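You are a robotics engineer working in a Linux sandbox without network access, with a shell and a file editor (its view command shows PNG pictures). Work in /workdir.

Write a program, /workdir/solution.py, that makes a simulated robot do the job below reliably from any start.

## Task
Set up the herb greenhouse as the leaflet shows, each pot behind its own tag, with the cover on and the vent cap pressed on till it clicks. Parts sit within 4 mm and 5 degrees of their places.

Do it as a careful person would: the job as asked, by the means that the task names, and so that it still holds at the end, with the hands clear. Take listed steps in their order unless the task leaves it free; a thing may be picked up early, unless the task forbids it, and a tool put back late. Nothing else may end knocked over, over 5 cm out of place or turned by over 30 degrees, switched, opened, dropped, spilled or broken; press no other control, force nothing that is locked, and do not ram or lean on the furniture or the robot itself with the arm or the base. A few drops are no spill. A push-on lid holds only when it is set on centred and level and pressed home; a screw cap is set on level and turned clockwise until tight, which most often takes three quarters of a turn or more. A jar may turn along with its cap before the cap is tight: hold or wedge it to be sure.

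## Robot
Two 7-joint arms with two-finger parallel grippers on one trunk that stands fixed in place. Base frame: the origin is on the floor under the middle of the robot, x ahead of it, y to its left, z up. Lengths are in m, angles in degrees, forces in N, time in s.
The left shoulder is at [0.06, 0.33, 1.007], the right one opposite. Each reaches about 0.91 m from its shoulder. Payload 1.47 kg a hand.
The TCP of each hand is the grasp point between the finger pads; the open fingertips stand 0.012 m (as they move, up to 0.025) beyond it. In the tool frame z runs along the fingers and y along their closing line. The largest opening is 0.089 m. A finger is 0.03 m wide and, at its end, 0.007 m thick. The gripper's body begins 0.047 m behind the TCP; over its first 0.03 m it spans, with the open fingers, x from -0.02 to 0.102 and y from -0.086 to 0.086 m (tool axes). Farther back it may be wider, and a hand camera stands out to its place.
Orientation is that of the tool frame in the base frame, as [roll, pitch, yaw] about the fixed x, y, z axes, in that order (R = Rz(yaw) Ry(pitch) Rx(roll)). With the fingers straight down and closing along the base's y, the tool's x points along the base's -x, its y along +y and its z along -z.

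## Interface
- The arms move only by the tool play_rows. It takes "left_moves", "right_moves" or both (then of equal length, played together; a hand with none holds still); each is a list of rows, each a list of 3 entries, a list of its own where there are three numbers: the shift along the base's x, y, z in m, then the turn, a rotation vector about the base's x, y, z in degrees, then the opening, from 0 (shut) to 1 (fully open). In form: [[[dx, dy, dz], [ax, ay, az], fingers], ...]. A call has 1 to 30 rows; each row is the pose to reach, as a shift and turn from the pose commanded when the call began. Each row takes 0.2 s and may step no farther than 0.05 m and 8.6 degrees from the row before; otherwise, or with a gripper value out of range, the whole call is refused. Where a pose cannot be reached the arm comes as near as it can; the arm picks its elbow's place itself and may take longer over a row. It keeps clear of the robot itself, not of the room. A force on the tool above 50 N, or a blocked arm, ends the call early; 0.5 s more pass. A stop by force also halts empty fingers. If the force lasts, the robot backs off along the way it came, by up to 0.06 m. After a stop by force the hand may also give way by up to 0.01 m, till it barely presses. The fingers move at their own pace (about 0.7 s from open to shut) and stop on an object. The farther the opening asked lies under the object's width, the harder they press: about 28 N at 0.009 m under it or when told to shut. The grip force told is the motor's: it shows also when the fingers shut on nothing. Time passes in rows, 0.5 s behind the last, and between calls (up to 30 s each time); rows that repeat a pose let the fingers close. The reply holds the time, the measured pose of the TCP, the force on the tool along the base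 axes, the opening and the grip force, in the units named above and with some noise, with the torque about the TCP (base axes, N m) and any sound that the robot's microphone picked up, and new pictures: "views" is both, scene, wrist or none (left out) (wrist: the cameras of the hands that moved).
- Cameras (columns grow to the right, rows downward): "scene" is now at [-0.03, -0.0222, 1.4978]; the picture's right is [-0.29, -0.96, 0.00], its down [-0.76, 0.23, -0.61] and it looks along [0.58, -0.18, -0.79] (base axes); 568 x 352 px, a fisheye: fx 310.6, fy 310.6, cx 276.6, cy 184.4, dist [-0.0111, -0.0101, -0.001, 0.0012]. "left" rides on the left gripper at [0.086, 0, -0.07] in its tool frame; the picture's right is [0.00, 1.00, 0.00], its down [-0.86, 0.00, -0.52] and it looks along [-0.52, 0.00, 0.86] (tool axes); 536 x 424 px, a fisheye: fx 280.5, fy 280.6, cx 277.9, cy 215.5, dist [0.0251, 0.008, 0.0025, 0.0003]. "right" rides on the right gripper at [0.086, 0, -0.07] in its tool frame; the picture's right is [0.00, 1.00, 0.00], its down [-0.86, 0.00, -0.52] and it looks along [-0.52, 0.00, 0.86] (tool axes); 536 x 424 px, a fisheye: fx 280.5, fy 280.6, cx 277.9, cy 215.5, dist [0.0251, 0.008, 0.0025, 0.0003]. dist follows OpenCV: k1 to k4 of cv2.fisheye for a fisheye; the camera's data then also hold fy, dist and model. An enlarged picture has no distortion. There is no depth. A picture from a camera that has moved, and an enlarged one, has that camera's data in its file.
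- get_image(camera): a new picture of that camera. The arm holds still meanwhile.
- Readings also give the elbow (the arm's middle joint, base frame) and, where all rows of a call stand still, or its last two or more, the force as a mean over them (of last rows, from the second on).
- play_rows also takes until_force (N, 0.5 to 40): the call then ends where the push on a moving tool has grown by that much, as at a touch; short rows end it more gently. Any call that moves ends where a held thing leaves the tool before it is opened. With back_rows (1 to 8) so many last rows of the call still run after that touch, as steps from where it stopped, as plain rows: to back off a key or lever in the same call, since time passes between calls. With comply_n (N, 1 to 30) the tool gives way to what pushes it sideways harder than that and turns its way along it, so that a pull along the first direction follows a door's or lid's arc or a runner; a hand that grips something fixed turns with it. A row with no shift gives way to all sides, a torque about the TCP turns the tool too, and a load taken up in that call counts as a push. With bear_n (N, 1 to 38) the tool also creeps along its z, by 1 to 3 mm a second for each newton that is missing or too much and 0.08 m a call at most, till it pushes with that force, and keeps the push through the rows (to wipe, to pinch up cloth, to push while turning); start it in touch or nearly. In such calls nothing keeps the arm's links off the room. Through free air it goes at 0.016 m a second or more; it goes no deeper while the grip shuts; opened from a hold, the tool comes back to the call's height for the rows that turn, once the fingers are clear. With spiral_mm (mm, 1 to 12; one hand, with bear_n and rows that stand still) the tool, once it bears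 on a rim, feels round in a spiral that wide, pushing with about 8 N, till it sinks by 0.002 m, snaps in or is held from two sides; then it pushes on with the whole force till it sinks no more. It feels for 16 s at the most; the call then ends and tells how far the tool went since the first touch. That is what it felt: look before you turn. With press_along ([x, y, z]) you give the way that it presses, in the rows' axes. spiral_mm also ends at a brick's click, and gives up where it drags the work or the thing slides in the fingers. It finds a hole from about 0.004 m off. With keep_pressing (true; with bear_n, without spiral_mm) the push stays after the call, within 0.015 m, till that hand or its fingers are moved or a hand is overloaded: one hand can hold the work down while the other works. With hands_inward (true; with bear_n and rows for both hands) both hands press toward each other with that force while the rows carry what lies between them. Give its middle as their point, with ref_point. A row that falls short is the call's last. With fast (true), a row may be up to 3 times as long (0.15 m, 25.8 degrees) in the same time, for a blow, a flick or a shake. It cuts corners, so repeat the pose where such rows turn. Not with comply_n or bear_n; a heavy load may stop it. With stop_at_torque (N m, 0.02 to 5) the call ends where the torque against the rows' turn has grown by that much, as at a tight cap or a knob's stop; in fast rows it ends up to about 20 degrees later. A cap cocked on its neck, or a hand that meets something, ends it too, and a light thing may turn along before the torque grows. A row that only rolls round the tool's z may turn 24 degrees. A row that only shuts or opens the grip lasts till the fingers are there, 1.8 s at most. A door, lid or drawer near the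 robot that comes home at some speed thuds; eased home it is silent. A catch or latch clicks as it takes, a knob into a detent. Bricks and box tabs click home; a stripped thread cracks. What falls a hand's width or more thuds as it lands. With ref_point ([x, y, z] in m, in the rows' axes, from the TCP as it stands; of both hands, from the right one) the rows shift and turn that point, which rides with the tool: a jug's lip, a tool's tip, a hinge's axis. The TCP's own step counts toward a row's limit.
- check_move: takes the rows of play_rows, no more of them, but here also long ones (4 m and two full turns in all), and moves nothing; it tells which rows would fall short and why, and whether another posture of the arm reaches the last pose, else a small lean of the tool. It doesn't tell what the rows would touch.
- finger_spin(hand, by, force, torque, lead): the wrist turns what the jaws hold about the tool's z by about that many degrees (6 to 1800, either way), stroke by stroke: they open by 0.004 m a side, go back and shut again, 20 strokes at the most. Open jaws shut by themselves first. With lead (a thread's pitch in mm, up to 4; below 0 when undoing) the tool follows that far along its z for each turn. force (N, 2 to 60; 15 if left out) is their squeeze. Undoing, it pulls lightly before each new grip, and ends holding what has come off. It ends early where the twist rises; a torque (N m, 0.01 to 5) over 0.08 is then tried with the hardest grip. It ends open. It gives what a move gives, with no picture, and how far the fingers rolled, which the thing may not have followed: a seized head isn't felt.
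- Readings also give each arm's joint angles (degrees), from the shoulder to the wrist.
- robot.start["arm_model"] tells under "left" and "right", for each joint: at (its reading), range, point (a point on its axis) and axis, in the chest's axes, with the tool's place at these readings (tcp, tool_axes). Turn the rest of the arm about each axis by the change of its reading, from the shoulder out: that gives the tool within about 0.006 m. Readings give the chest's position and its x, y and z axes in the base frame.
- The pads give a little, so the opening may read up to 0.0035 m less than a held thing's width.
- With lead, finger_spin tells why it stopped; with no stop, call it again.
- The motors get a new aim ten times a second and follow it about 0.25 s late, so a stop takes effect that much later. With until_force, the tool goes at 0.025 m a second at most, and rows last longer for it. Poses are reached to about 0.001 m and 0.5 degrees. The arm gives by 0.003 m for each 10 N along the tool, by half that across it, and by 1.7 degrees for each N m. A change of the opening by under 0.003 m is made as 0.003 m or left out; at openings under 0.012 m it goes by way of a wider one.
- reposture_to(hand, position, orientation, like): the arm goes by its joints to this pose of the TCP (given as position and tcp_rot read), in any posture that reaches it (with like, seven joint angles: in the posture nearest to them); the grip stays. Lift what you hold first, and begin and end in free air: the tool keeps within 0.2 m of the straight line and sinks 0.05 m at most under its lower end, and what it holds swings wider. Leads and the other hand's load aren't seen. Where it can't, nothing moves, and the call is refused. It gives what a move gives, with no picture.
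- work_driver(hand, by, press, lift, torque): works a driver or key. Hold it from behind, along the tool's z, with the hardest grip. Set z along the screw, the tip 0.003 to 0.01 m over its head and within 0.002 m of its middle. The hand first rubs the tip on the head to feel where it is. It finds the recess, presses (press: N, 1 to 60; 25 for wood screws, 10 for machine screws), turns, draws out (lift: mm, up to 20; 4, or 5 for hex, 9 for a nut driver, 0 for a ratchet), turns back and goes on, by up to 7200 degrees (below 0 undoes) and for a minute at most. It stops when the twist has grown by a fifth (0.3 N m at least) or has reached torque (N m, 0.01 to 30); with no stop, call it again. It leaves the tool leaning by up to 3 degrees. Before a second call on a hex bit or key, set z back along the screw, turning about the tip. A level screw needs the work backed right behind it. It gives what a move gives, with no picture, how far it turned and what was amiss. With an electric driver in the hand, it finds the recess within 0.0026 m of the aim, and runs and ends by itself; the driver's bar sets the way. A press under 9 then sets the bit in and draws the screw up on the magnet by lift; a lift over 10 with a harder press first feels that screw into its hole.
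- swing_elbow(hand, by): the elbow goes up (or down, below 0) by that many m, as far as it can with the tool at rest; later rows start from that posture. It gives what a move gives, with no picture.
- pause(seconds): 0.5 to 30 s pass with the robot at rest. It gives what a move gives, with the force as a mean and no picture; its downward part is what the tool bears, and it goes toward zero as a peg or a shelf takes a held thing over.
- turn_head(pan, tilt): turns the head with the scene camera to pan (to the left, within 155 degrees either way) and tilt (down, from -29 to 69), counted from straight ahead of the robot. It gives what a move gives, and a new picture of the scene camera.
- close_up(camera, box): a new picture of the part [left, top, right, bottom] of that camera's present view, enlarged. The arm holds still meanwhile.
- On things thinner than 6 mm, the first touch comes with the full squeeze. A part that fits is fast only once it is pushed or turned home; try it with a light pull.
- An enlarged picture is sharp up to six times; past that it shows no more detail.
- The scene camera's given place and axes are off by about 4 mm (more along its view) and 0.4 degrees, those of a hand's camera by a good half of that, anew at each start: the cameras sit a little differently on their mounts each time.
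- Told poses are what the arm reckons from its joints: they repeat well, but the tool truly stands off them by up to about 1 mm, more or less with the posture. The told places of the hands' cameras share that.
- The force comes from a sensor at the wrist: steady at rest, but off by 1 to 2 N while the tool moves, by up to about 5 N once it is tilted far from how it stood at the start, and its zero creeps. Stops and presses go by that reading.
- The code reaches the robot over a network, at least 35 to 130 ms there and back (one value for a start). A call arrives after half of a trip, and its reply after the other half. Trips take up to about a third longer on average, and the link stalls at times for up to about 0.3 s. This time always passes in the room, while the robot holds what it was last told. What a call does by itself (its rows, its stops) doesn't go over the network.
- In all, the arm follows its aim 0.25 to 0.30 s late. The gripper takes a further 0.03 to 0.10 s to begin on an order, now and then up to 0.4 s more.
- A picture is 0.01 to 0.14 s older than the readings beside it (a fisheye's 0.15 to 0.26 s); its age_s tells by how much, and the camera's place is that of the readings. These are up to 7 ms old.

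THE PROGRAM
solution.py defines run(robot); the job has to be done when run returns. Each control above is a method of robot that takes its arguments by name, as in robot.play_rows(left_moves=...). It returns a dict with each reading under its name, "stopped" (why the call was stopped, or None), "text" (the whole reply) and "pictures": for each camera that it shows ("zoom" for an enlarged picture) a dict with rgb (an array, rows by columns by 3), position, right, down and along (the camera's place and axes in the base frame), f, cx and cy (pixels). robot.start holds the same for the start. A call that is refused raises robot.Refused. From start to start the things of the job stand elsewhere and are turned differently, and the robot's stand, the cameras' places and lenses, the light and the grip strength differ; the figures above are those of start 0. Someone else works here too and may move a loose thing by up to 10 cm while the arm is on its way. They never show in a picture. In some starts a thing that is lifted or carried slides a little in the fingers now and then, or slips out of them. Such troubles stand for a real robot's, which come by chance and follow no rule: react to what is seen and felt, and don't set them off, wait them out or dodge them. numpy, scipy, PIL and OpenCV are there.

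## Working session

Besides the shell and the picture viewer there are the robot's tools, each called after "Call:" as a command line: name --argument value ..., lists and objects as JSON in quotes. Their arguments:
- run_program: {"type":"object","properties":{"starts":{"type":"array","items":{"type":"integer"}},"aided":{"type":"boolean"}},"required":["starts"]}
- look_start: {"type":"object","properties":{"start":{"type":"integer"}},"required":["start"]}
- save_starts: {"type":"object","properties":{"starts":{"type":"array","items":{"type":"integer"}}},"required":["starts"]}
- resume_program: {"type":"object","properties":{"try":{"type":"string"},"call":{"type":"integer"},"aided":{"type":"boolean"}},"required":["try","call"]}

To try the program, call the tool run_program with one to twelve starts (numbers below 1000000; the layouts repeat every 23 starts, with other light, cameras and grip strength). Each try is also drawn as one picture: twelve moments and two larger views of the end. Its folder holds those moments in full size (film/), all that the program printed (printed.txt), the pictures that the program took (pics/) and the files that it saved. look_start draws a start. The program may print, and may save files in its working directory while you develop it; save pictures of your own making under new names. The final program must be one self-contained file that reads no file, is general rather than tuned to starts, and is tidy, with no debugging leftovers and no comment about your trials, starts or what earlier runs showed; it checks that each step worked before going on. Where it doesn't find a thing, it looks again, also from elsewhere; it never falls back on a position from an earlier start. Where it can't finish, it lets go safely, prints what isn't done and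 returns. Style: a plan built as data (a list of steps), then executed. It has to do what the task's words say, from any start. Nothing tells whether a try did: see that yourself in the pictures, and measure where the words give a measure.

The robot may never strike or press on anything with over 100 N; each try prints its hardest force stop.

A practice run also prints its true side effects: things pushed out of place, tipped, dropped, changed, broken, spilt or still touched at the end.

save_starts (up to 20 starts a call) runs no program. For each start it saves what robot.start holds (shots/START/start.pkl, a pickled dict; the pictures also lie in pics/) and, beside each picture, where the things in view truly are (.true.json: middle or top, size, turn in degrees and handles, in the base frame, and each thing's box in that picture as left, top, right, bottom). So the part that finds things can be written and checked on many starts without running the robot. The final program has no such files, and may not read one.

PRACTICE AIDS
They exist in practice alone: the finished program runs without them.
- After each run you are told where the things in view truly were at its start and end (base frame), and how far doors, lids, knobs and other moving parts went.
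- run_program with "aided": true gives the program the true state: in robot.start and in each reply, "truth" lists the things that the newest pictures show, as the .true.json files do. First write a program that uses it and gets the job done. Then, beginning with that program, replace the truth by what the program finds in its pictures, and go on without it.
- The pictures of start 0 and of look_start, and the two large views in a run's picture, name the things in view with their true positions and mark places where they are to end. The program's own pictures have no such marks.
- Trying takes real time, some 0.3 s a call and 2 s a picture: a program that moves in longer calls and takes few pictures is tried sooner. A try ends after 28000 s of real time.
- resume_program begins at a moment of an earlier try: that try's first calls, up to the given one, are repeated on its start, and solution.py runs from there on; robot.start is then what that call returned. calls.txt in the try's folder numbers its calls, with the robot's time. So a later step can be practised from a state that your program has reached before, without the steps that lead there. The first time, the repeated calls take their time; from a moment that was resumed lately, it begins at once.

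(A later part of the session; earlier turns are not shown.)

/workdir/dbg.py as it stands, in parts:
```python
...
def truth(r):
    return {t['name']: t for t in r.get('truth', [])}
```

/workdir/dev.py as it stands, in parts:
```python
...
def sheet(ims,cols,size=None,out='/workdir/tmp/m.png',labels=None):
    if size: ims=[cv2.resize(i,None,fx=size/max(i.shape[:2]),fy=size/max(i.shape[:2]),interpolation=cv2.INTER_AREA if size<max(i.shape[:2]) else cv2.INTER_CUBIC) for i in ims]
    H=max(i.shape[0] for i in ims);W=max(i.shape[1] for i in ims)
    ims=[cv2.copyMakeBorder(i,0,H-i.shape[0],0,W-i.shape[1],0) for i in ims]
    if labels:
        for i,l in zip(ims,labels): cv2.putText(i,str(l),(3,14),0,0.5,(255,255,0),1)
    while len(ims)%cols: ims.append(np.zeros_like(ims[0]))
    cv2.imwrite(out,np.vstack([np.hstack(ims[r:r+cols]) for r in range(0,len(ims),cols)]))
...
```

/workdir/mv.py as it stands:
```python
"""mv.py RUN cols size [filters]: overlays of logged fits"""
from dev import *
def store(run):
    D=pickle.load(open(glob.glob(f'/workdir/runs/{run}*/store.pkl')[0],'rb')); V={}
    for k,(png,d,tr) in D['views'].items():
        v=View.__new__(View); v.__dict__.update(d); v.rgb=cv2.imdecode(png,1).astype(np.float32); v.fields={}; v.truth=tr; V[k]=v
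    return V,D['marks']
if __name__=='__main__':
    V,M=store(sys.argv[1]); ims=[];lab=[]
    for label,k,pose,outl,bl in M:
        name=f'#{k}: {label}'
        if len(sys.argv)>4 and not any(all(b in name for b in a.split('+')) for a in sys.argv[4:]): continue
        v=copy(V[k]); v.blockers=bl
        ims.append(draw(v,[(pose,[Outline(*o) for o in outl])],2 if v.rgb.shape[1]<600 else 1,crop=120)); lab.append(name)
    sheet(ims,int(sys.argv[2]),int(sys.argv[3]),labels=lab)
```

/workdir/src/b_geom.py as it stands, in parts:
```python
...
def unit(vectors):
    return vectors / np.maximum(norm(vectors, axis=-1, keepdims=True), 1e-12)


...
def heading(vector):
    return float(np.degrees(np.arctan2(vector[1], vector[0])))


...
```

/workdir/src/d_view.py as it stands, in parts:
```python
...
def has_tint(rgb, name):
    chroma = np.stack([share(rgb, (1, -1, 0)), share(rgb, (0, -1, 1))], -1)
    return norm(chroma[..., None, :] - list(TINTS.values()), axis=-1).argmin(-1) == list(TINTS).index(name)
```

```bash
cd /workdir && echo START5; awk '/=== PUT cap/{f=1} f' runs/023_start5/log.txt | cut -c1-170 | sed -n 1,32p; echo START4;  awk '/=== PUT basil tag/{f=1} /=== PUT sage tag/{f=0} f' runs/023_start4/log.txt | grep -v 'seat deck\|trough trough' | cut -c1-170
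```

```text
START5
[158 300.9] === PUT cap
[159 306.5]  . r play 23 [ 449.9 -527.7 1050. ] w 0.0505 g 0.1 F [0.2 0.3 0. ] [-43 -16  12 121   9  66 -34]  
[160 307.7]  . r repo 0 [ 449.8 -527.7 1050. ] w 0.0505 g 0.2 F [0.2 0.4 0.1] [-31 -15   1 121   6  65 -32]  
[161 310.8]  . l play 12 [576.7 449.2 861. ] w 0.0888 g 0.0 F [-0.1  0.2  0.2] [-21  11   8 128  -4  26   2]  
[162 310.8]  search cap 1.00 rest 0 [575.  440.9 750.2] y0.0 t0.0 | err [0.  0.9 0.2] yaw 0.0 true tilt 0
[162 310.8]  TAKE cap 0.01 l [-45.  20.   0.] -> [705.9 114.2 883.9] y6.1 t0.0
[163 314.3]   . l play 13 [575.2 441.4 830.2] w 0.0601 g 0.1 F [ 0.   0.1 -0.1] [-42  19  26 124  19  31 -78]  
[164 314.3]   TROUBLE in take the cap is no longer where it was
[164 314.3]  take cap sup 0.50 seen 1.00 moved [ 0.  -0.  -0.1  0.   0.   0. ] | err [ 2.  81.9  0.1] yaw 0.0 true tilt 0
[164 314.3]     check sup 0.00 seen 1.00
[164 314.3]  TROUBLE in put the cap is no longer where it was
[164 314.3] === RECOVER
[165 316.2]  . l play 5 [575.  441.2 859.9] w 0.0601 g 0.1 F [ 0.1  0.1 -0.1] [-43  15  26 123  19  36 -77]  
[165 316.2] === PUT cap
[166 319.6]  . l play 13 [569.3 439.1 866.9] w 0.0888 g 0.2 F [0. 0. 0.] [-24   9  12 129  -4  27   3]  
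[167 319.6]  search cap 0.98 rest 0 [573.4 361.3 750.2] y0.0 t0.0 | err [0.4 2.3 0.2] yaw 0.0 true tilt 0
[167 319.6]  TAKE cap 0.02 l [60. 20.  0.] -> [705.9 114.2 883.9] y-8.9 t0.0
[168 322.9]   . l play 12 [572.9 360.9 829.2] w 0.0601 g 0.0 F [-0.4  0.3  0.3] [  0  15   1 126 -33  34  88]  
[170 326.8]   . l play 15 [572.7 359.4 779.5] w 0.0601 g 0.1 F [-0.4  0.5  0.3] [ -1  22   1 126 -40  28  95]  
[171 328.2]   . l play 2 [572.8 359.3 779.6] w 0.037 g 19.8 F [-0.4  0.1  0.4] [ -1  22   1 126 -40  28  95]  
[172 329.9]   . l play 5 [572.9 358.9 809.5] w 0.037 g 20.0 F [-0.2  0.2  0.2] [ -1  18   2 126 -36  32  91]  
[172 329.9]  take cap sup 0.81 seen 1.00 moved [-0.5 -1.4 -0.3  0.   0.   0. ] | err [-0.2  0.9 -0.1] yaw 0.0 true tilt 0
[172 329.9]     check sup 1.00 seen 1.00
[173 334.2]  . l play 18 [680.3  82.6 930.5] w 0.037 g 20.1 F [-0.4  0.1  0.1] [ 20  39  12  71 -29  70  90]  
[174 334.2]  load(1) cap sup 0.96 seen 0.76 moved [ 0.3 -0.2 -1.  -0.9 -0.2  0.2] | err [-0.1  0.9 -1.2] yaw 0.0 true tilt 0
[174 334.2]   search trough 0.66 rest 0 [705.7 113.3 738.9] y5.9 t0.0 | err [-0.3  1.3 -1.1] yaw -0.1 true tilt 0
[174 334.2]  trough trough sup 0.53 seen 0.80 moved [-0.2 -1.4  0.   0.   0.  -0.2] | err [-0.4  0.7  0.2] yaw -0.1 true tilt 0
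[174 334.2]  seat cover sup 1.00 seen 1.00 moved [0.6 0.9 0.  0.  0.  0. ] 
[175 336.4]  . l play 6 [705.8 114.3 930.1] w 0.037 g 19.6 F [-0.4 -0.1  0.4] [ 18  42  11  67 -29  70  86]  
[176 338.2]  . l play 6 [705.7 114.  925.9] w 0.037 g 19.5 F [-0.2  0.   0.1] [ 18  42  10  67 -29  70  86]  
[177 338.2]  load(1) cap sup 0.98 seen 0.81 moved [-0.5 -0.3  0.9 -0.2  1.4 -0. ] | err [-0.2  0.3 -0.9] yaw 0.0 true tilt 1
[177 338.2]  seat cover sup 0.00 seen 0.00 moved [0. 0. 0. 0. 0. 0.] 
START4
[ 80 152.9] === PUT basil tag
[ 81 156.9]  . l play 16 [756.8 349.4 890. ] w 0.0888 g 0.1 F [-0.7  0.3  0.1] [  7  38 -11  81  10  46  -5]  
[ 82 156.9]  search basil tag 0.85 rest 0 [763.9 350.3 750.3] y3.1 t0.0 | err [-0.1  0.3  0.3] yaw -1.9 true tilt 1
[ 82 156.9]  TAKE basil tag 0.01 l [ 3.1 20.   0. ] -> [670.   68.  782.5] y-1.0 t0.0
[ 83 159.0]   . l play 6 [757.8 350.1 855.6] w 0.0499 g 0.1 F [-0.8  0.4  0. ] [  8  38 -11  89  10  33  -4]  
[ 85 162.7]   . l play 15 [757.  349.1 805.1] w 0.0499 g 0.0 F [-0.8  0.3 -0.3] [  7  43 -10  90  11  27  -5]  
[ 86 164.2]   . l play 2 [757.  349.  805.3] w 0.0361 g 27.1 F [-1.   0.8  0.5] [  7  43 -10  90  11  28  -5]  
[ 87 165.8]   . l play 5 [757.4 348.9 835.4] w 0.0361 g 27.6 F [-0.8  0.4 -0.3] [  8  41 -12  89  12  32  -6]  
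[ 87 165.8]  take basil tag sup 0.66 seen 0.86 moved [-0.5 -0.7 -2.5  0.   0.   1.6] | err [-0.7 -0.4 -2.2] yaw -0.4 true tilt 1
[ 87 165.8]     check sup 0.71 seen 0.87
[ 88 167.6]  . l play 16 [719.5 238.5 864.6] w 0.0 g 19.8 F [-1.   0.8 -0.9] [ 21  32 -14  98   7  31   6] stopped in row 6 (left hand): the held thing left the tool; the
[ 88 167.6]  TROUBLE in put the basil tag slipped out of the fingers
[ 88 167.6] === RECOVER
[ 89 169.3]  . l play 5 [719.6 238.4 894.8] w 0.0 g 19.9 F [-0.8  0.5 -0.3] [ 21  30 -15  97   6  35   6]  
[ 89 169.3] === PUT basil tag
[ 90 171.3]  . l play 7 [720.5 238.3 889.6] w 0.0888 g 0.0 F [-0.9  0.2  0.1] [ 16  32 -11  91   8  43  -5]  
[ 91 171.3]  search basil tag 1.00 rest 2 [727.4 301.  746.8] y-178.4 t89.4 | err [-2.2  1.3 -3.9] yaw -40.4 true tilt 90
[ 92 175.9]   . l play 9 [705.3 353.7 852.2] w 0.0888 g 0.1 F [-0.6  0.4  0. ] [  7  32 -10  99  12  36 -14]  
[ 94 178.4]   . l play 9 [695.6 214.2 852.1] w 0.0888 g 0.1 F [-0.6  0.3 -0.3] [ 20  32 -11  99   7  36   3]  
[ 95 178.4]   search basil tag 0.45 rest 7 [728.5 299.7 753.7] y74.5 t92.6 | err [-1.3  0.3  1.6] yaw 32.5 true tilt 90
[ 95 178.4]   search basil tag 1.00 rest 2 [727.9 300.1 750.4] y-174.3 t89.6 | err [-1.7  0.5 -0.5] yaw -36.3 true tilt 90
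[ 95 178.4]  closer basil tag 0.96 rest 8 [728.5 299.6 752.3] y22.9 t91.0 | err [-1.3  0.   0.9] yaw -19.1 true tilt 90
[ 95 178.4]  TAKE basil tag 1.47 l [41.3  0.  -0.3] -> [600.8 -63.6 741.8] y-129.1 t90.0
[ 96 184.6]   . l play 12 [698.1 272.9 825.1] w 0.0497 g 0.1 F [-0.3 -0.1  0.1] [ 18  43 -18  81  15  58  38]  
[ 98 188.4]   . l play 15 [699.1 273.7 772.3] w 0.0499 g 0.4 F [0.7 0.  2. ] [ 18  48 -17  82  16  53  37]  
[ 99 190.4]   . l play 2 [698.6 274.7 774. ] w 0.0363 g 27.3 F [-2.2  2.3  6.4] [ 18  48 -17  82  16  53  38]  
[100 192.0]   . l play 5 [698.6 272.9 801.3] w 0.0361 g 28.1 F [-0.4  0.   0. ] [ 19  45 -19  82  17  56  37]  
[100 192.0]  take basil tag sup 0.67 seen 0.84 moved [0.1 0.  0.2 0.5 0.2 0.2] | err [-1.2 -0.   1. ] yaw 6.8 true tilt 90
[100 192.0]     check sup 0.99 seen 0.83
[100 192.0]  SET DOWN [600.8 -63.6 741.8] y-129.1 t90.0
[101 196.6]   . l play 20 [567.2 -82.4 788.5] w 0.0361 g 28.0 F [-0.2 -0.1  0.1] [ 46  48 -11  76  11  57  63]  
[102 199.5]   . l play 17 [567.4 -82.4 764.5] w 0.0361 g 27.9 F [-0.1 -0.1  0.5] [ 46  51 -10  76  12  54  63] stopped in row 11 (left hand): the force on the tool change
[102 199.5]   let go basil tag over seat [ -69.4 -131.2  -40.5]
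[103 201.1]    . l play 2 [567.3 -82.4 764.5] w 0.0499 g 0.0 F [-0.4  0.  -0.2] [ 46  51 -10  76  12  54  63]  
[104 203.0]    . l play 6 [567.2 -81.9 814.9] w 0.0499 g 0.0 F [-0.2 -0.2 -0.1] [ 46  46 -11  76  11  60  63]  
[105 206.6]  . l play 15 [574.6 -73.5 856.9] w 0.0888 g 0.0 F [-0.3  0.  -0.8] [37 32  1 96 -2 37  1]  
[106 206.6]  search basil tag 0.93 rest 2 [602.1 -63.5 748.6] y33.7 t93.1 | err [ 1.5 -0.1  6.2] yaw 3.7 true tilt 90
[107 210.7]   . l play 7 [616.2 -16.3 853. ] w 0.0888 g 0.1 F [-0.5  0.2 -0.7] [30 33  2 96  1 36 -7]  
[109 213.3]   . l play 9 [ 530.8 -127.1  852.8] w 0.0888 g 0.1 F [-0.4  0.5 -0.8] [43 33  1 96 -4 36 10]  
[110 213.3]   search basil tag 0.41 rest 2 [602.2 -62.3 749.5] y29.4 t94.5 | err [1.7 1.2 6.5] yaw -0.6 true tilt 90
[110 213.3]   search basil tag 1.00 rest 2 [599.9 -63.3 743.3] y-147.1 t89.8 | err [-0.7  0.   2.4] yaw 2.9 true tilt 90
[110 213.3]  closer basil tag 0.82 rest 2 [599.9 -62.9 742.3] y78.7 t91.0 | err [-0.8  0.7  0.8] yaw 48.7 true tilt 90
[110 213.3]  TAKE basil tag 1.47 l [-150.1  -25.    -1.2] -> [670.   68.  782.5] y-1.0 t0.0
[111 220.1]   . l play 21 [567.6 -82.5 818.9] w 0.0499 g 0.0 F [-1.2  0.3  0.1] [ 38  43  11  84 -40  56 -81]  
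[113 224.0]   . l play 15 [568.3 -82.8 767.2] w 0.0499 g 0.0 F [-1.7  0.8  0.8] [ 39  48   9  84 -42  51 -78] stopped in row 15 (left hand): the force on the tool changed
[114 225.5]   . l play 4 [568.4 -82.9 767.2] w 0.0499 g 0.1 F [-1.6  0.7  0.6] [ 39  48   9  83 -42  51 -78]  
[115 226.9]   . l play 2 [568.3 -83.  768.3] w 0.0361 g 28.1 F [-1.1 -0.5  2.9] [ 39  48   9  84 -42  51 -78]  
[116 228.5]   . l play 5 [568.1 -83.3 797.4] w 0.0361 g 27.8 F [-1.3  0.6  0. ] [ 38  45  10  84 -41  54 -80]  
[116 228.5]  take basil tag sup 0.59 seen 0.82 moved [-0.1  0.1 -0.6 -1.7  1.2  0.7] | err [-0.7  0.5  1. ] yaw -19.5 true tilt 90
[116 228.5]     check sup 0.91 seen 0.78
[117 235.0]  . l play 29 [643.7  68.9 890.3] w 0.0361 g 28.2 F [-1.9  1.9 -0.5] [ 22  40  23 115  53 -54 -36]  
[118 235.0]  load(13) basil tag sup 0.77 seen 0.63 moved [ 2.   3.2 -2.  -0.7  0.1  1. ] | err [ 0.8 -0.4 -1.7] yaw 0.9 true tilt 1
[119 236.8]  . l play 5 [641.7  69.  892.1] w 0.0361 g 28.1 F [-1.8  2.2 -0.9] [ 22  39  23 116  52 -54 -35]  
[120 239.1]  . l play 8 [641.2  69.5 858.1] w 0.0361 g 27.9 F [-1.7  2.  -0.5] [ 22  44  22 116  48 -57 -32]  
[121 239.1]  load(6) basil tag sup 0.90 seen 0.71 moved [-1.3 -0.3 -3.4 -0.4  0.6 -0.8] | err [-0.8 -0.2 -1.3] yaw 0.4 true tilt 1
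[122 241.1]  . l play 6 [642.2  68.  849.8] w 0.0361 g 27.5 F [-1.8  2.2 -0.5] [ 23  46  21 114  47 -59 -31]  
[123 241.1]  load(13) basil tag sup 0.85 seen 0.72 moved [-4.   0.  -0.3  0.   0.2 -0.1] | err [-0.3 -0.5 -1.3] yaw -0.4 true tilt 0
[124 244.8]  . l play 14 [641.4  68.7 825.1] w 0.0361 g 27.7 F [-1.9  2.1 -0.4] [ 23  50  20 113  46 -61 -29]  
[124 244.8]  let go basil tag over seat [-0.1  0.5  3.5]
[125 246.1]   . l play 2 [641.4  68.7 825.1] w 0.0437 g 0.1 F [-2.   2.2 -0.4] [ 23  50  20 113  46 -61 -29]  
[126 247.9]   . l play 6 [641.7  68.1 874.8] w 0.0437 g 0.1 F [-1.8  2.  -0.8] [ 23  42  21 115  51 -57 -33]  
[127 247.9] seated basil tag sup 0.79 seen 0.87 moved [ 0.1  0.6 -2.8  0.   0.   1. ] | err [-0.9 -0.4 -2.3] yaw 0.1 true tilt 0
[127 247.9] === PUT chives tag
[128 251.2]  . l play 12 [629.6 340.4 889.8] w 0.0888 g 0.1 F [-1.   0.4 -0.1] [ -27   50   52   72  134  -62 -152]  
[129 251.2]  search chives tag 0.98 rest 0 [631.5 339.3 743.3] y4.1 t0.0 | err [-2.5  0.3 -6.7] yaw -0.9 true tilt 0
[129 251.2]  TAKE chives tag 0.17 l [ 4.1 15.   0. ] -> [667.7 -11.  782.5] y-1.0 t0.0
[130 253.5]   . l play 7 [627.8 338.6 847.5] w 0.0499 g 0.1 F [-0.8  0.6 -0.2] [ -26   50   49   78  132  -56 -146]  
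[132 256.9]   . l play 13 [629.  338.6 803.5] w 0.0499 g 0.1 F [-0.8  0.2 -0.5] [ -24   52   45   80  132  -51 -144]  
[133 258.1]   . l play 2 [629.  338.6 803.6] w 0.0361 g 27.9 F [-1.1  0.3  2.2] [ -24   52   45   80  132  -51 -144]  
[134 259.7]   . l play 5 [628.6 338.5 833.5] w 0.0361 g 28.3 F [-0.9  0.1 -0.4] [ -25   51   47   78  133  -54 -146]  
[134 259.7]  take chives tag sup 0.83 seen 0.86 moved [ 1.7 -0.5  5.4  0.   0.   0.6] | err [-0.8 -0.2 -1.2] yaw -0.3 true tilt 0
[134 259.7]     check sup 0.95 seen 0.88
[135 262.3]  . l play 18 [649.  127.  881.6] w 0.0361 g 28.2 F [-0.7  0.2 -0.7] [  13   71   51   27  124  -79 -145]  
[135 262.3]  TROUBLE in put the left arm fell short of its aim (out of reach)
[135 262.3] === RECOVER
[135 262.3]  SET DOWN [576.1 -12.5 740.3] y0.0 t0.0
[136 265.4]   . l play 12 [571.8 -12.4 820.2] w 0.0361 g 27.7 F [-1.   0.2 -0.5] [  26   68   42   44  128  -69 -123]  
[137 268.3]   . l play 18 [572.9 -12.4 797. ] w 0.0361 g 27.5 F [-0.9  0.2 -0.1] [  25   69   41   46  127  -67 -122] stopped in row 12 (left hand): the force on the tool
[137 268.3]   let go chives tag over seat [-90.6  -1.3 -40.3]
[138 269.6]    . l play 2 [572.8 -12.5 797. ] w 0.0499 g 0.0 F [-1.   0.2 -0.3] [  25   69   41   46  127  -67 -122]  
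[139 271.4]    . l play 6 [572.3 -12.  847.2] w 0.0499 g 0.1 F [-0.9  0.4 -0.3] [  26   67   44   40  127  -73 -125]  
[140 275.1]  . l repo 0 [ 450.   528.3 1049.9] w 0.0499 g 0.1 F [-1.   0.  -0.6] [-29 -15   0 122   5  65 -31]  
[140 275.1] === PUT chives tag
[141 279.7]  . l play 20 [571.9 -10.2 882.1] w 0.0888 g 0.1 F [-0.6 -0.1 -0.7] [  6  26  30 105 -20  38  13]  
[142 279.7]  search chives tag 0.85 rest 0 [577.7 -11.8 742.1] y-0.1 t0.0 | err [-0.3  0.2  2.1] yaw 0.9 true tilt 0
[143 283.9]   . l play 7 [608.3  50.1 872.6] w 0.0888 g 0.0 F [-0.5  0.1 -0.7] [  0  27  29 106 -18  36   5]  
[145 286.4]   . l play 9 [531.3 -66.7 872. ] w 0.0888 g 0.1 F [-0.4  0.2 -0.7] [ 15  27  28 105 -23  38  23]  
[146 286.4]   search chives tag 1.00 rest 0 [575.  -12.4 736.5] y-0.5 t0.0 | err [-3.  -0.4 -3.5] yaw 0.5 true tilt 0
[146 286.4]   search chives tag 0.84 rest 0 [576.5 -10.9 738. ] y-0.4 t0.0 | err [-1.5  1.1 -2. ] yaw 0.6 true tilt 0
[146 286.4]  closer chives tag 0.81 rest 0 [576.7 -11.9 739.7] y-0.7 t0.0 | err [-1.3  0.1 -0.3] yaw 0.3 true tilt 0
[146 286.4]  TAKE chives tag 0.01 l [-0.7 20.   0. ] -> [667.7 -11.  782.5] y-1.0 t0.0
[147 291.1]   . l play 10 [571.6 -11.7 845.1] w 0.0499 g 0.1 F [-0.9  0.2 -0.3] [ 25  27  12 108 -32  33  59]  
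[149 294.9]   . l play 15 [571.6 -11.8 793.5] w 0.0499 g 0.0 F [-0.9 -0.1 -0.2] [ 27  33   9 108 -36  27  64]  
[150 296.1]   . l play 2 [571.5 -11.9 793.6] w 0.0361 g 27.7 F [-0.9 -0.1  0.1] [ 27  33   9 108 -36  27  64]  
[151 297.8]   . l play 5 [570.9 -12.4 824. ] w 0.0361 g 28.1 F [-0.9  0.2 -0.7] [ 26  29  11 108 -34  30  61]  
[151 297.8]  take chives tag sup 0.53 seen 0.85 moved [-0.  -0.1 -0.9  0.   0.   0.3] | err [-1.4  0.  -1.2] yaw 0.7 true tilt 0
[151 297.8]     check sup 1.00 seen 0.87
[152 300.4]  . l play 10 [662.1 -10.7 906.8] w 0.0361 g 28.6 F [-0.8  0.1 -0.2] [ 21  36  14  84 -25  46  46]  
[153 300.4]  load(13) chives tag sup 0.88 seen 0.54 moved [-4.3  0.1 -2.1 -0.3  5.4  0.7] | err [-1.2  0.3 -2.9] yaw 0.9 true tilt 0
[154 302.3]  . l play 5 [664.6 -10.7 909.3] w 0.0361 g 27.9 F [-0.9  0.4 -0.5] [ 21  36  14  82 -25  48  44]  
[155 304.5]  . l play 8 [664.3 -10.7 875.2] w 0.0361 g 27.4 F [-1.   0.4 -0.2] [ 20  39  15  84 -28  44  46]  
[156 304.5]  load(1) chives tag sup 1.00 seen 0.60 moved [-0.4 -0.3  1.7  0.3  1.  -0.9] | err [-1.4  0.1 -0.9] yaw 0.1 true tilt 1
[157 306.5]  . l play 6 [662.9 -10.6 865.4] w 0.0361 g 28.0 F [-0.7  0.2 -0.4] [ 21  38  14  87 -29  40  49]  
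[158 306.5]  load(1) chives tag sup 0.95 seen 0.61 moved [ 0.2 -0.   0.2 -0.  -0.1  0.1] | err [-1.7  0.1 -1.3] yaw 0.3 true tilt 1
[159 310.7]  . l play 17 [663.6  -9.5 835.5] w 0.0361 g 28.3 F [-0.7  0.5  1.3] [ 21  41  13  87 -30  38  50]  
[159 310.7]  let go chives tag over seat [ 0.7  0.7 -1.8]
[160 311.9]   . l play 2 [663.6  -9.4 834.6] w 0.0439 g 0.1 F [-0.8  0.4 -0.4] [ 21  41  13  88 -30  37  50]  
[161 313.8]   . l play 6 [663.  -10.  884.4] w 0.0439 g 0.1 F [-1.   0.1 -0.3] [ 20  37  14  86 -28  43  47]  
[162 313.8] seated chives tag sup 0.97 seen 0.87 moved [ 0.5  0.7 -2.2  0.   0.  -0.2] | err [-1.4  0.1 -1.7] yaw -0.2 true tilt 0
```

```bash
cd /workdir && for s in 3 7; do echo START$s; awk '/=== PUT cover/{f=1} /=== PUT cap/{f=0} f' runs/023_start$s/log.txt | cut -c1-150; done
```

```text
START3
[134 248.8] === PUT cover
[135 254.1]  . l play 22 [ 450.5  528.6 1050.2] w 0.044 g 0.1 F [-0.5  0.2 -0.2] [ 25 -23 -46 121 -14  66 -16]  
[136 256.0]  . l repo 0 [ 450.4  527.7 1050.5] w 0.044 g 0.0 F [-0.2  0.2 -0.2] [-30 -15   0 121   5  65 -31]  
[137 260.7]  . r play 20 [689.3  -6.9 933. ] w 0.0888 g 0.0 F [ 0.1  0.  -0.1] [ 11  37  23  81 -18  46  10]  
[138 260.7]  search trough 1.00 rest 0 [696.3  -6.8 739.4] y-10.7 t0.0 | err [ 0.3  0.2 -0.6] yaw 0.3 true tilt 0
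[139 264.6]  . r play 15 [ 691.4 -400.8  953.4] w 0.0888 g 0.1 F [ 0.  -0.2  0.1] [-18  22  13  95  -7  48   5]  
[140 264.6]  search cover 0.70 rest 0 [ 685.4 -388.7  749.4] y-86.4 t0.0 | err [ 1.4 -0.7 -0.1] yaw -0.4 true tilt 0
[140 264.6]  TAKE cover 0.09 r [-41.4  25.    0. ] -> [696.3  -6.8 793.1] y-10.7 t0.0
[141 267.8]   . r play 10 [ 683.2 -386.5  908.5] w 0.0496 g 0.0 F [-0.8  0.2 -0.4] [ -1  21  -1 106 -26  36  59]  
[143 271.5]   . r play 14 [ 681.8 -385.1  859.2] w 0.0496 g 0.0 F [-0.5 -0.2 -0.6] [  0  26  -3 108 -29  30  63]  
[144 272.9]   . r play 2 [ 681.5 -385.3  859.4] w 0.0281 g 25.2 F [-0.7  0.5 -0.7] [  1  26  -3 108 -30  30  64]  
[145 274.6]   . r play 5 [ 681.  -384.7  888.9] w 0.0281 g 25.0 F [-0.5  0.2 -2.1] [  0  23  -2 107 -28  33  61]  
[145 274.6]  take cover sup 0.90 seen 1.00 moved [-1.5  1.5  0.8  0.   0.  -0.2] | err [-0.1  0.8  0.7] yaw -0.5 true tilt 0
[145 274.6]     check sup 1.00 seen 1.00
[146 276.6]  . r play 28 [ 682.5 -361.6 1041.4] w 0.0 g 20.5 F [-0.9  0.1 -0.5] [  0  13   1  95 -20  53  48] stopped in row 7 (right hand): the held 
[146 276.6]  TROUBLE in put the cover slipped out of the fingers
[146 276.6] === RECOVER
[147 278.3]  . r play 5 [ 682.4 -361.7 1072. ] w 0.0 g 20.2 F [-0.6  0.1 -0.4] [  1  13   2  91 -19  57  46]  
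[147 278.3] === PUT cover
[148 281.0]  . r play 10 [ 692.5 -362.4  957.9] w 0.0888 g 0.0 F [-0.1 -0.1  0.3] [-9 21  8 96 -4 48  3]  
[149 281.0]  search cover 0.98 rest 1 [ 683.5 -388.1  748.9] y93.9 t0.4 | err [-0.4 -0.7 -0.6] yaw -0.1 true tilt 0
[150 285.7]   . r play 7 [ 694.7 -317.   947.3] w 0.0888 g 0.1 F [ 0.1 -0.4 -0.1] [-5 22  7 96 -6 48 11]  
[152 288.3]   . r play 9 [ 682.2 -456.5  947.2] w 0.0888 g 0.1 F [ 0.1 -0.2  0. ] [-16  22   5  96   0  47  -6]  
[153 288.3]   search cover 0.94 rest 1 [ 683.5 -385.2  748.6] y94.3 t1.5 | err [-0.4  0.5 -1. ] yaw 0.3 true tilt 0
[153 288.3]   search cover 0.92 rest 1 [ 684.7 -389.2  750.4] y94.0 t1.4 | err [ 0.3 -1.1  0.9] yaw 0.0 true tilt 0
[153 288.3]  closer cover 0.84 rest 0 [ 684.2 -387.1  750.1] y-86.1 t0.0 | err [ 0.2 -0.1  0.6] yaw -0.1 true tilt 0
[153 288.3]  TAKE cover 0.09 r [-41.1  25.    0. ] -> [696.3  -6.8 793.1] y-10.7 t0.0
[154 294.6]   . r play 10 [ 681.9 -386.   909.1] w 0.05 g 0.0 F [-0.9 -0.1 -0.1] [  6  21  -9 107 -22  35  56]  
[156 298.2]   . r play 14 [ 682.2 -385.2  859.4] w 0.05 g 0.0 F [-0.7  0.2 -0.2] [  7  26 -10 108 -24  28  59]  
[157 299.7]   . r play 2 [ 681.3 -385.5  859.7] w 0.0281 g 24.8 F [-1.1  0.4  0.6] [  7  26 -10 109 -24  28  59]  
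[158 301.5]   . r play 5 [ 681.5 -385.6  888.9] w 0.0281 g 24.8 F [-0.7  0.5 -1.9] [  7  23 -10 108 -23  32  57]  
[158 301.5]  take cover sup 0.93 seen 1.00 moved [-0.4 -0.2  0.3  0.   0.  -0. ] | err [-0.3 -0.3  1. ] yaw -0.1 true tilt 0
[158 301.5]     check sup 1.00 seen 1.00
[159 307.7]  . r play 28 [694.1  -8.4 967.2] w 0.0281 g 24.9 F [ 0.6 -0.6 -1.3] [14 32 16 84 -8 41 -4]  
[160 307.7]  load(1) cover sup 0.91 seen 0.88 moved [ 0.3 -0.6  0.2 -0.2 -0.4  0.2] | err [ 0.3 -0.4  0.7] yaw 0.3 true tilt 0
[160 307.7]  trough trough sup 0.63 seen 0.77 moved [-0.3 -0.   0.   0.   0.   0. ] | err [-0.   0.2 -0.6] yaw 0.3 true tilt 0
[161 309.6]  . r play 5 [694.1  -8.5 967.1] w 0.0281 g 25.2 F [ 0.8 -0.4 -1.5] [13 32 17 84 -7 41 -4]  
[162 311.4]  . r play 6 [694.3  -8.4 961.8] w 0.0281 g 25.2 F [ 0.7 -0.5 -1.3] [13 32 17 84 -7 40 -4]  
[163 311.4]  load(13) cover sup 0.83 seen 0.88 moved [-4.7 -2.3 -1.9 -0.6  2.4 -0.4] | err [-2.3 -5.8 -1.4] yaw -0.1 true tilt 0
[164 317.1]  . r play 30 [695.6  -7.5 911.4] w 0.0281 g 25.3 F [ 0.6 -0.5 -1.2] [14 36 16 87 -9 34 -4] stopped in row 23 (right hand): the force on th
[165 318.9]  . r play 6 [695.2  -7.9 963.6] w 0.0281 g 25.2 F [ 0.7 -0.5 -1.2] [14 32 16 83 -8 41 -5]  
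[166 320.8]  . r play 6 [694.3  -8.3 963.4] w 0.0281 g 25.1 F [ 0.6 -0.8 -1.4] [14 32 16 84 -8 40 -4]  
[167 320.8]  load(1) cover sup 0.92 seen 0.89 moved [ 0.8 -0.8  1.  -0.6 -0.3  0.5] | err [-0.5 -0.4 -0.8] yaw -0.3 true tilt 0
[168 324.8]  . r play 16 [693.7  -8.7 926.3] w 0.0281 g 24.9 F [ 0.6 -0.4 -1.1] [14 34 16 88 -8 35 -4]  
[169 327.8]  . r play 15 [694.2  -8.6 903.5] w 0.0281 g 25.4 F [ 0.4 -0.4 -0.1] [14 35 15 89 -9 32 -4] stopped in row 12 (right hand): the force on th
[169 327.8]  let go cover over seat [ 0.3 -0.4  0.8]
[170 329.1]   . r play 2 [694.2  -8.6 903.5] w 0.05 g 0.0 F [ 0.6 -0.6 -0.1] [14 35 15 89 -9 32 -4]  
[171 330.9]   . r play 6 [693.6  -8.4 953.6] w 0.05 g 0.0 F [ 0.4 -0.9 -0.1] [14 32 16 85 -7 39 -4]  
[172 330.9] seated cover sup 1.00 seen 1.00 moved [ 0.  -0.7  1.1  0.   0.  -0.1] | err [-0.7 -0.5  0.7] yaw 0.1 true tilt 0
START7
[133 240.9] === PUT cover
[134 246.2]  . l play 22 [ 450.5  527.9 1050. ] w 0.0439 g 0.0 F [-0.2 -0.2 -0.4] [ -2 -17 -24 122  -3  65 -25]  
[135 247.5]  . l repo 0 [ 450.5  528.2 1049.7] w 0.0439 g 0.2 F [-0.5 -0.3 -0.2] [-29 -15   0 122   6  65 -32]  
[136 252.1]  . r play 20 [708.3  -3.2 939.1] w 0.0888 g 0.1 F [0.1 0.1 0.3] [ 12  41  22  73 -18  50   9]  
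[137 252.1]  search trough 1.00 rest 0 [709.   -2.  739.9] y-10.4 t0.0 | err [-0.   0.  -0.1] yaw -0.4 true tilt 0
[138 256.0]  . r play 15 [ 720.3 -379.8  959. ] w 0.0888 g 0.0 F [0.4 0.2 0.4] [-16  28  14  86  -8  52   4]  
[139 256.0]  search cover 0.86 rest 0 [ 695.5 -370.7  749.9] y-91.2 t0.0 | err [-0.5 -0.7  0.4] yaw -0.2 true tilt 0
[139 256.0]  TAKE cover 0.10 r [-46.2  25.    0. ] -> [709.   -2.  793.6] y-10.4 t0.0
[140 259.3]   . r play 11 [ 693.6 -368.6  908.8] w 0.0502 g 0.1 F [0.8 0.  0.2] [  4  24  -3 101 -27  40  66]  
[142 262.8]   . r play 14 [ 693.2 -367.3  858.8] w 0.0502 g 0.0 F [0.6 0.  0.3] [  4  28  -4 104 -29  34  70]  
[143 264.0]   . r play 2 [ 693.2 -367.3  859. ] w 0.0281 g 23.7 F [ 0.4 -0.2  0.3] [  4  28  -4 104 -29  34  70]  
[144 265.6]   . r play 5 [ 693.2 -367.3  889.4] w 0.0281 g 24.4 F [ 0.8 -0.3 -1.4] [  4  26  -4 102 -28  38  67]  
[144 265.6]  take cover sup 0.89 seen 1.00 moved [-0.1  0.8  0.2  0.   0.  -0.2] | err [-0.6  0.1  0.6] yaw -0.4 true tilt 0
[144 265.6]     check sup 1.00 seen 1.00
[145 267.2]  . r play 18 [ 697.  -267.7  915.2] w 0.0 g 19.6 F [0.7 0.1 0. ] [  5  22   4 104 -26  35  51] stopped in row 5 (right hand): the held thi
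[145 267.2]  TROUBLE in put the cover slipped out of the fingers
[145 267.2] === RECOVER
[146 268.8]  . r play 5 [ 696.9 -267.9  945.4] w 0.0 g 19.7 F [0.6 0.  0.1] [  5  20   4 102 -24  39  49]  
[146 268.8] === PUT cover
[147 271.4]  . r play 10 [ 712.7 -268.1  964.3] w 0.0888 g 0.2 F [0.2 0.2 0.3] [-7 26 15 88 -9 52  5]  
[148 271.4]  search cover 0.95 rest 2 [ 700.7 -326.   757.5] y-83.9 t7.9 | err [0.1 2.3 1.5] yaw 0.1 true tilt 7
[149 275.9]   . r play 6 [ 711.5 -263.5  961.5] w 0.0888 g 0.0 F [0.3 0.  0.3] [ -5  26  14  88 -10  52  12]  
[151 278.4]   . r play 9 [ 710.2 -403.1  961.3] w 0.0888 g 0.0 F [0.5 0.  0.1] [-16  26  12  89  -4  51  -4]  
[152 278.4]   search cover 0.95 rest 2 [ 700.9 -326.1  756.9] y-83.8 t8.1 | err [0.2 2.  0.9] yaw 0.2 true tilt 7
[152 278.4]   search cover 0.91 rest 2 [ 699.7 -331.7  753.7] y-84.0 t4.4 | err [-0.8 -0.4 -1.9] yaw 0.0 true tilt 7
[152 278.4]  closer cover 0.73 rest 1 [ 699.4 -331.4  753.8] y96.1 t4.8 | err [-0.8 -0.4 -1.8] yaw 0.1 true tilt 7
[152 278.4]  TAKE cover 0.10 r [-38.9  20.    3.1] -> [709.   -2.  793.6] y169.6 t0.0
[153 284.8]   . r play 11 [ 697.6 -337.7  912. ] w 0.0502 g 0.1 F [ 0.6 -0.2  0.2] [  2  24   0 100 -17  40  53]  
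[155 288.4]   . r play 14 [ 697.8 -337.6  863.8] w 0.0502 g 0.1 F [0.4 0.  0. ] [  3  28  -1 103 -18  33  55]  
[156 289.8]   . r play 2 [ 697.9 -337.6  863.9] w 0.0281 g 23.5 F [0.5 0.2 0.1] [  3  28  -1 103 -18  33  55]  
[157 291.4]   . r play 5 [ 697.4 -337.5  894.5] w 0.0281 g 24.1 F [ 0.4  0.1 -1.3] [  2  25  -1 102 -17  37  54]  
[157 291.4]  take cover sup 0.78 seen 1.00 moved [-0.3  2.6  2.3  1.9 -0.1  0.1] | err [-1.2  0.6  0.3] yaw 0.2 true tilt 7
[157 291.4]     check sup 1.00 seen 1.00
[158 295.4]  . r play 17 [704.7  -4.4 966.3] w 0.0281 g 23.8 F [ 0.  -0.1 -0.9] [  8  36  24  80 -17  43   1]  
[159 295.4]  load(1) cover sup 0.93 seen 0.89 moved [ 1.1 -0.9 -3.7 -0.4 -0.8 -0.1] | err [-0.7  0.2 -0.9] yaw 0.4 true tilt 1
[159 295.4]  trough trough sup 0.67 seen 0.79 moved [-0.2  0.3  0.   0.   0.  -0.1] | err [-0.2  0.3 -0.1] yaw -0.5 true tilt 0
[160 297.2]  . r play 5 [705.4  -4.2 970. ] w 0.0281 g 23.7 F [-0.1  0.3 -0.7] [  8  36  25  78 -16  44   0]  
[161 299.0]  . r play 6 [705.4  -4.1 965.4] w 0.0281 g 23.9 F [ 0.2  0.5 -0.9] [  8  36  25  79 -17  44   1]  
[162 299.0]  load(1) cover sup 0.97 seen 0.89 moved [ 0.2 -0.1  0.3 -0.1 -0.1 -0.1] | err [-0.7 -0.2 -0.6] yaw 0.2 true tilt 0
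[163 302.9]  . r play 16 [704.9  -4.5 928.2] w 0.0281 g 24.3 F [-0.1  0.3 -1. ] [  8  38  24  82 -17  39   0]  
[164 305.9]  . r play 15 [706.2  -4.2 904.9] w 0.0281 g 23.7 F [0.1 0.5 0.9] [  8  40  23  83 -18  36   1] stopped in row 12 (right hand): the force o
[164 305.9]  let go cover over seat [ 0.4  0.2 -0.2]
[165 307.4]   . r play 2 [705.5  -4.6 905. ] w 0.0502 g 0.1 F [0.4 0.5 0.4] [  8  40  23  83 -18  36   1]  
[166 309.1]   . r play 6 [705.5  -4.  955.3] w 0.0502 g 0.1 F [0.1 0.3 0.3] [  8  37  25  79 -16  43   0]  
[167 309.1] seated cover sup 1.00 seen 1.00 moved [ 0.4 -0.3  0.1  0.   0.   0.3] | err [-0.6 -0.3  0.2] yaw -0.1 true tilt 0
```

```bash
cd /workdir
grep -h "trough trough" runs/02[23]_*/log.txt | awk '{for(i=1;i<=NF;i++) if($i=="sup") printf "%s/%s ", $(i+1), $(i+3)}'; echo; python3 mv.py 023_start6 2 640 '#22:+trough' '#45:+trough' '#12:+trough'
```

```text
0.91/0.21 0.90/0.74 0.96/0.73 0.99/0.65 0.94/0.91 0.97/0.92 0.93/0.91 0.66/0.79 0.76/0.79 1.00/0.21 0.99/0.62 0.98/0.72 0.97/0.67 0.88/0.91 0.92/0.92 0.93/0.92 0.68/0.75 0.77/0.80 0.79/0.21 0.90/0.78 0.96/0.77 0.86/0.78 0.91/0.91 0.91/0.92 0.82/0.92 0.64/0.76 0.75/0.82 0.95/0.23 0.92/0.78 0.95/0.74 0.96/0.66 0.91/0.92 0.97/0.92 0.93/0.91 0.63/0.77 0.75/0.81 0.93/0.18 1.00/0.53 0.90/0.74 0.90/0.66 0.63/0.78 0.77/0.91 0.83/0.91 0.63/0.78 0.60/0.81 1.00/0.21 0.94/0.75 0.86/0.74 0.95/0.50 0.90/0.92 0.82/0.91 0.92/0.91 0.67/0.76 0.53/0.80 0.57/0.18 1.00/0.21 1.00/0.20 1.00/0.16 1.00/0.18 0.88/0.20 0.91/0.77 0.94/0.73 0.92/0.66 0.95/0.91 0.93/0.93 0.91/0.92 0.67/0.79 0.68/0.81 
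```

View /workdir/tmp/m.png

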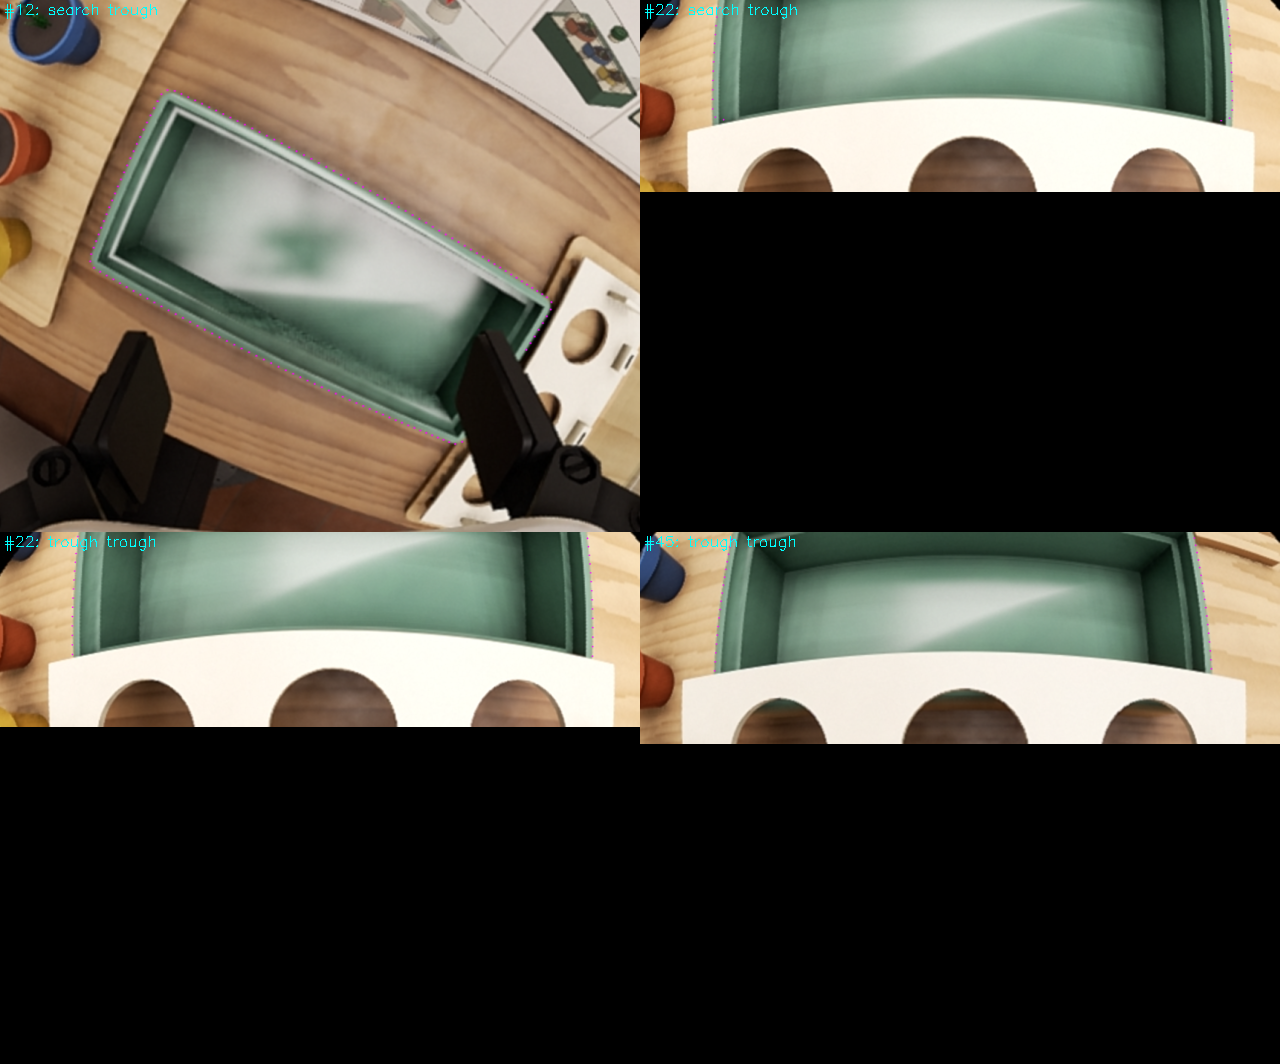

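```bash
cd /workdir && cat > t3.py <<'E'
from mv import *
ims=[]
for run in ('023_start2','023_start3','023_start5','022_start1'):
    V,M=store(run)
    v=V[9]; print(run, v.rgb.shape, V[12].truth['herb trough'])
    rgb=cv2.GaussianBlur(v.rgb,(0,0),1.0)
    paper = has_tint(rgb, "pale") & (rgb.min(-1) > 0.6 * np.percentile(rgb.min(-1), 95))
    c=max(cv2.findContours(cv2.erode(np.uint8(paper), np.ones((3, 3))), cv2.RETR_EXTERNAL, cv2.CHAIN_APPROX_NONE)[0],key=cv2.contourArea)
    h=cv2.convexHull(c); q=cv2.approxPolyDP(h,0.03*cv2.arcLength(h,True),True)[:,0]
    im=v.rgb[:,:,::-1].astype(np.uint8).copy(); cv2.polylines(im,[q],True,(255,0,255),1); ims.append(im)
    rays=np.c_[(q-v.middle)/v.focal,np.ones(len(q))]@v.pose[:3,:3].T; e=v.pose[:3,3]
    o=np.argsort(q[:,1]); low=sorted(o[-2:],key=lambda i:q[i,0]); top=sorted(o[:2],key=lambda i:q[i,0])
    B=np.array([e+rays[i]*(0.74-e[2])/rays[i][2] for i in low]); d=unit(B[0]-B[1]); print(' foot',B[:,:2].round(3).tolist(),'yaw',round(heading(d)-90,1),'w',norm(B[0]-B[1]).round(3))
    for i,b in zip(top,B): s=(b-e)@d/(rays[i]@d); print('   top',(e+s*rays[i]).round(3))
sheet(ims,4,320)
E
python3 t3.py
```

```text
023_start2 (568, 568, 3) {'name': 'herb trough', 'centre': [0.693, 0.056, 0.771], 'size': [0.28, 0.12, 0.062], 'yaw': -100.0, 'tilt': 0, 'foot_top_z': [0.74, 0.802]}
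 foot [[0.878, 0.265], [0.881, -0.154]] yaw 0.3 w 0.419
   top [1.02  0.266 1.002]
   top [ 1.04  -0.153  0.996]
023_start3 (568, 568, 3) {'name': 'herb trough', 'centre': [0.696, -0.007, 0.771], 'size': [0.28, 0.12, 0.062], 'yaw': -101.0, 'tilt': 0, 'foot_top_z': [0.74, 0.802]}
 foot [[0.888, 0.174], [0.898, -0.248]] yaw 1.4 w 0.422
   top [1.026 0.177 1.004]
   top [ 1.047 -0.245  1.   ]
023_start5 (568, 568, 3) {'name': 'herb trough', 'centre': [0.706, 0.112, 0.771], 'size': [0.28, 0.12, 0.062], 'yaw': -84.0, 'tilt': 0, 'foot_top_z': [0.74, 0.802]}
 foot [[0.895, 0.322], [0.894, -0.102]] yaw -0.1 w 0.424
   top [1.035 0.322 1.005]
   top [ 1.041 -0.102  1.004]
022_start1 (568, 568, 3) {'name': 'herb trough', 'centre': [0.714, 0.098, 0.771], 'size': [0.28, 0.12, 0.062], 'yaw': -86.0, 'tilt': 0, 'foot_top_z': [0.74, 0.802]}
 foot [[0.872, 0.294], [0.876, -0.121]] yaw 0.6 w 0.414
   top [1.015 0.295 0.996]
   top [ 1.03  -0.119  0.993]
```

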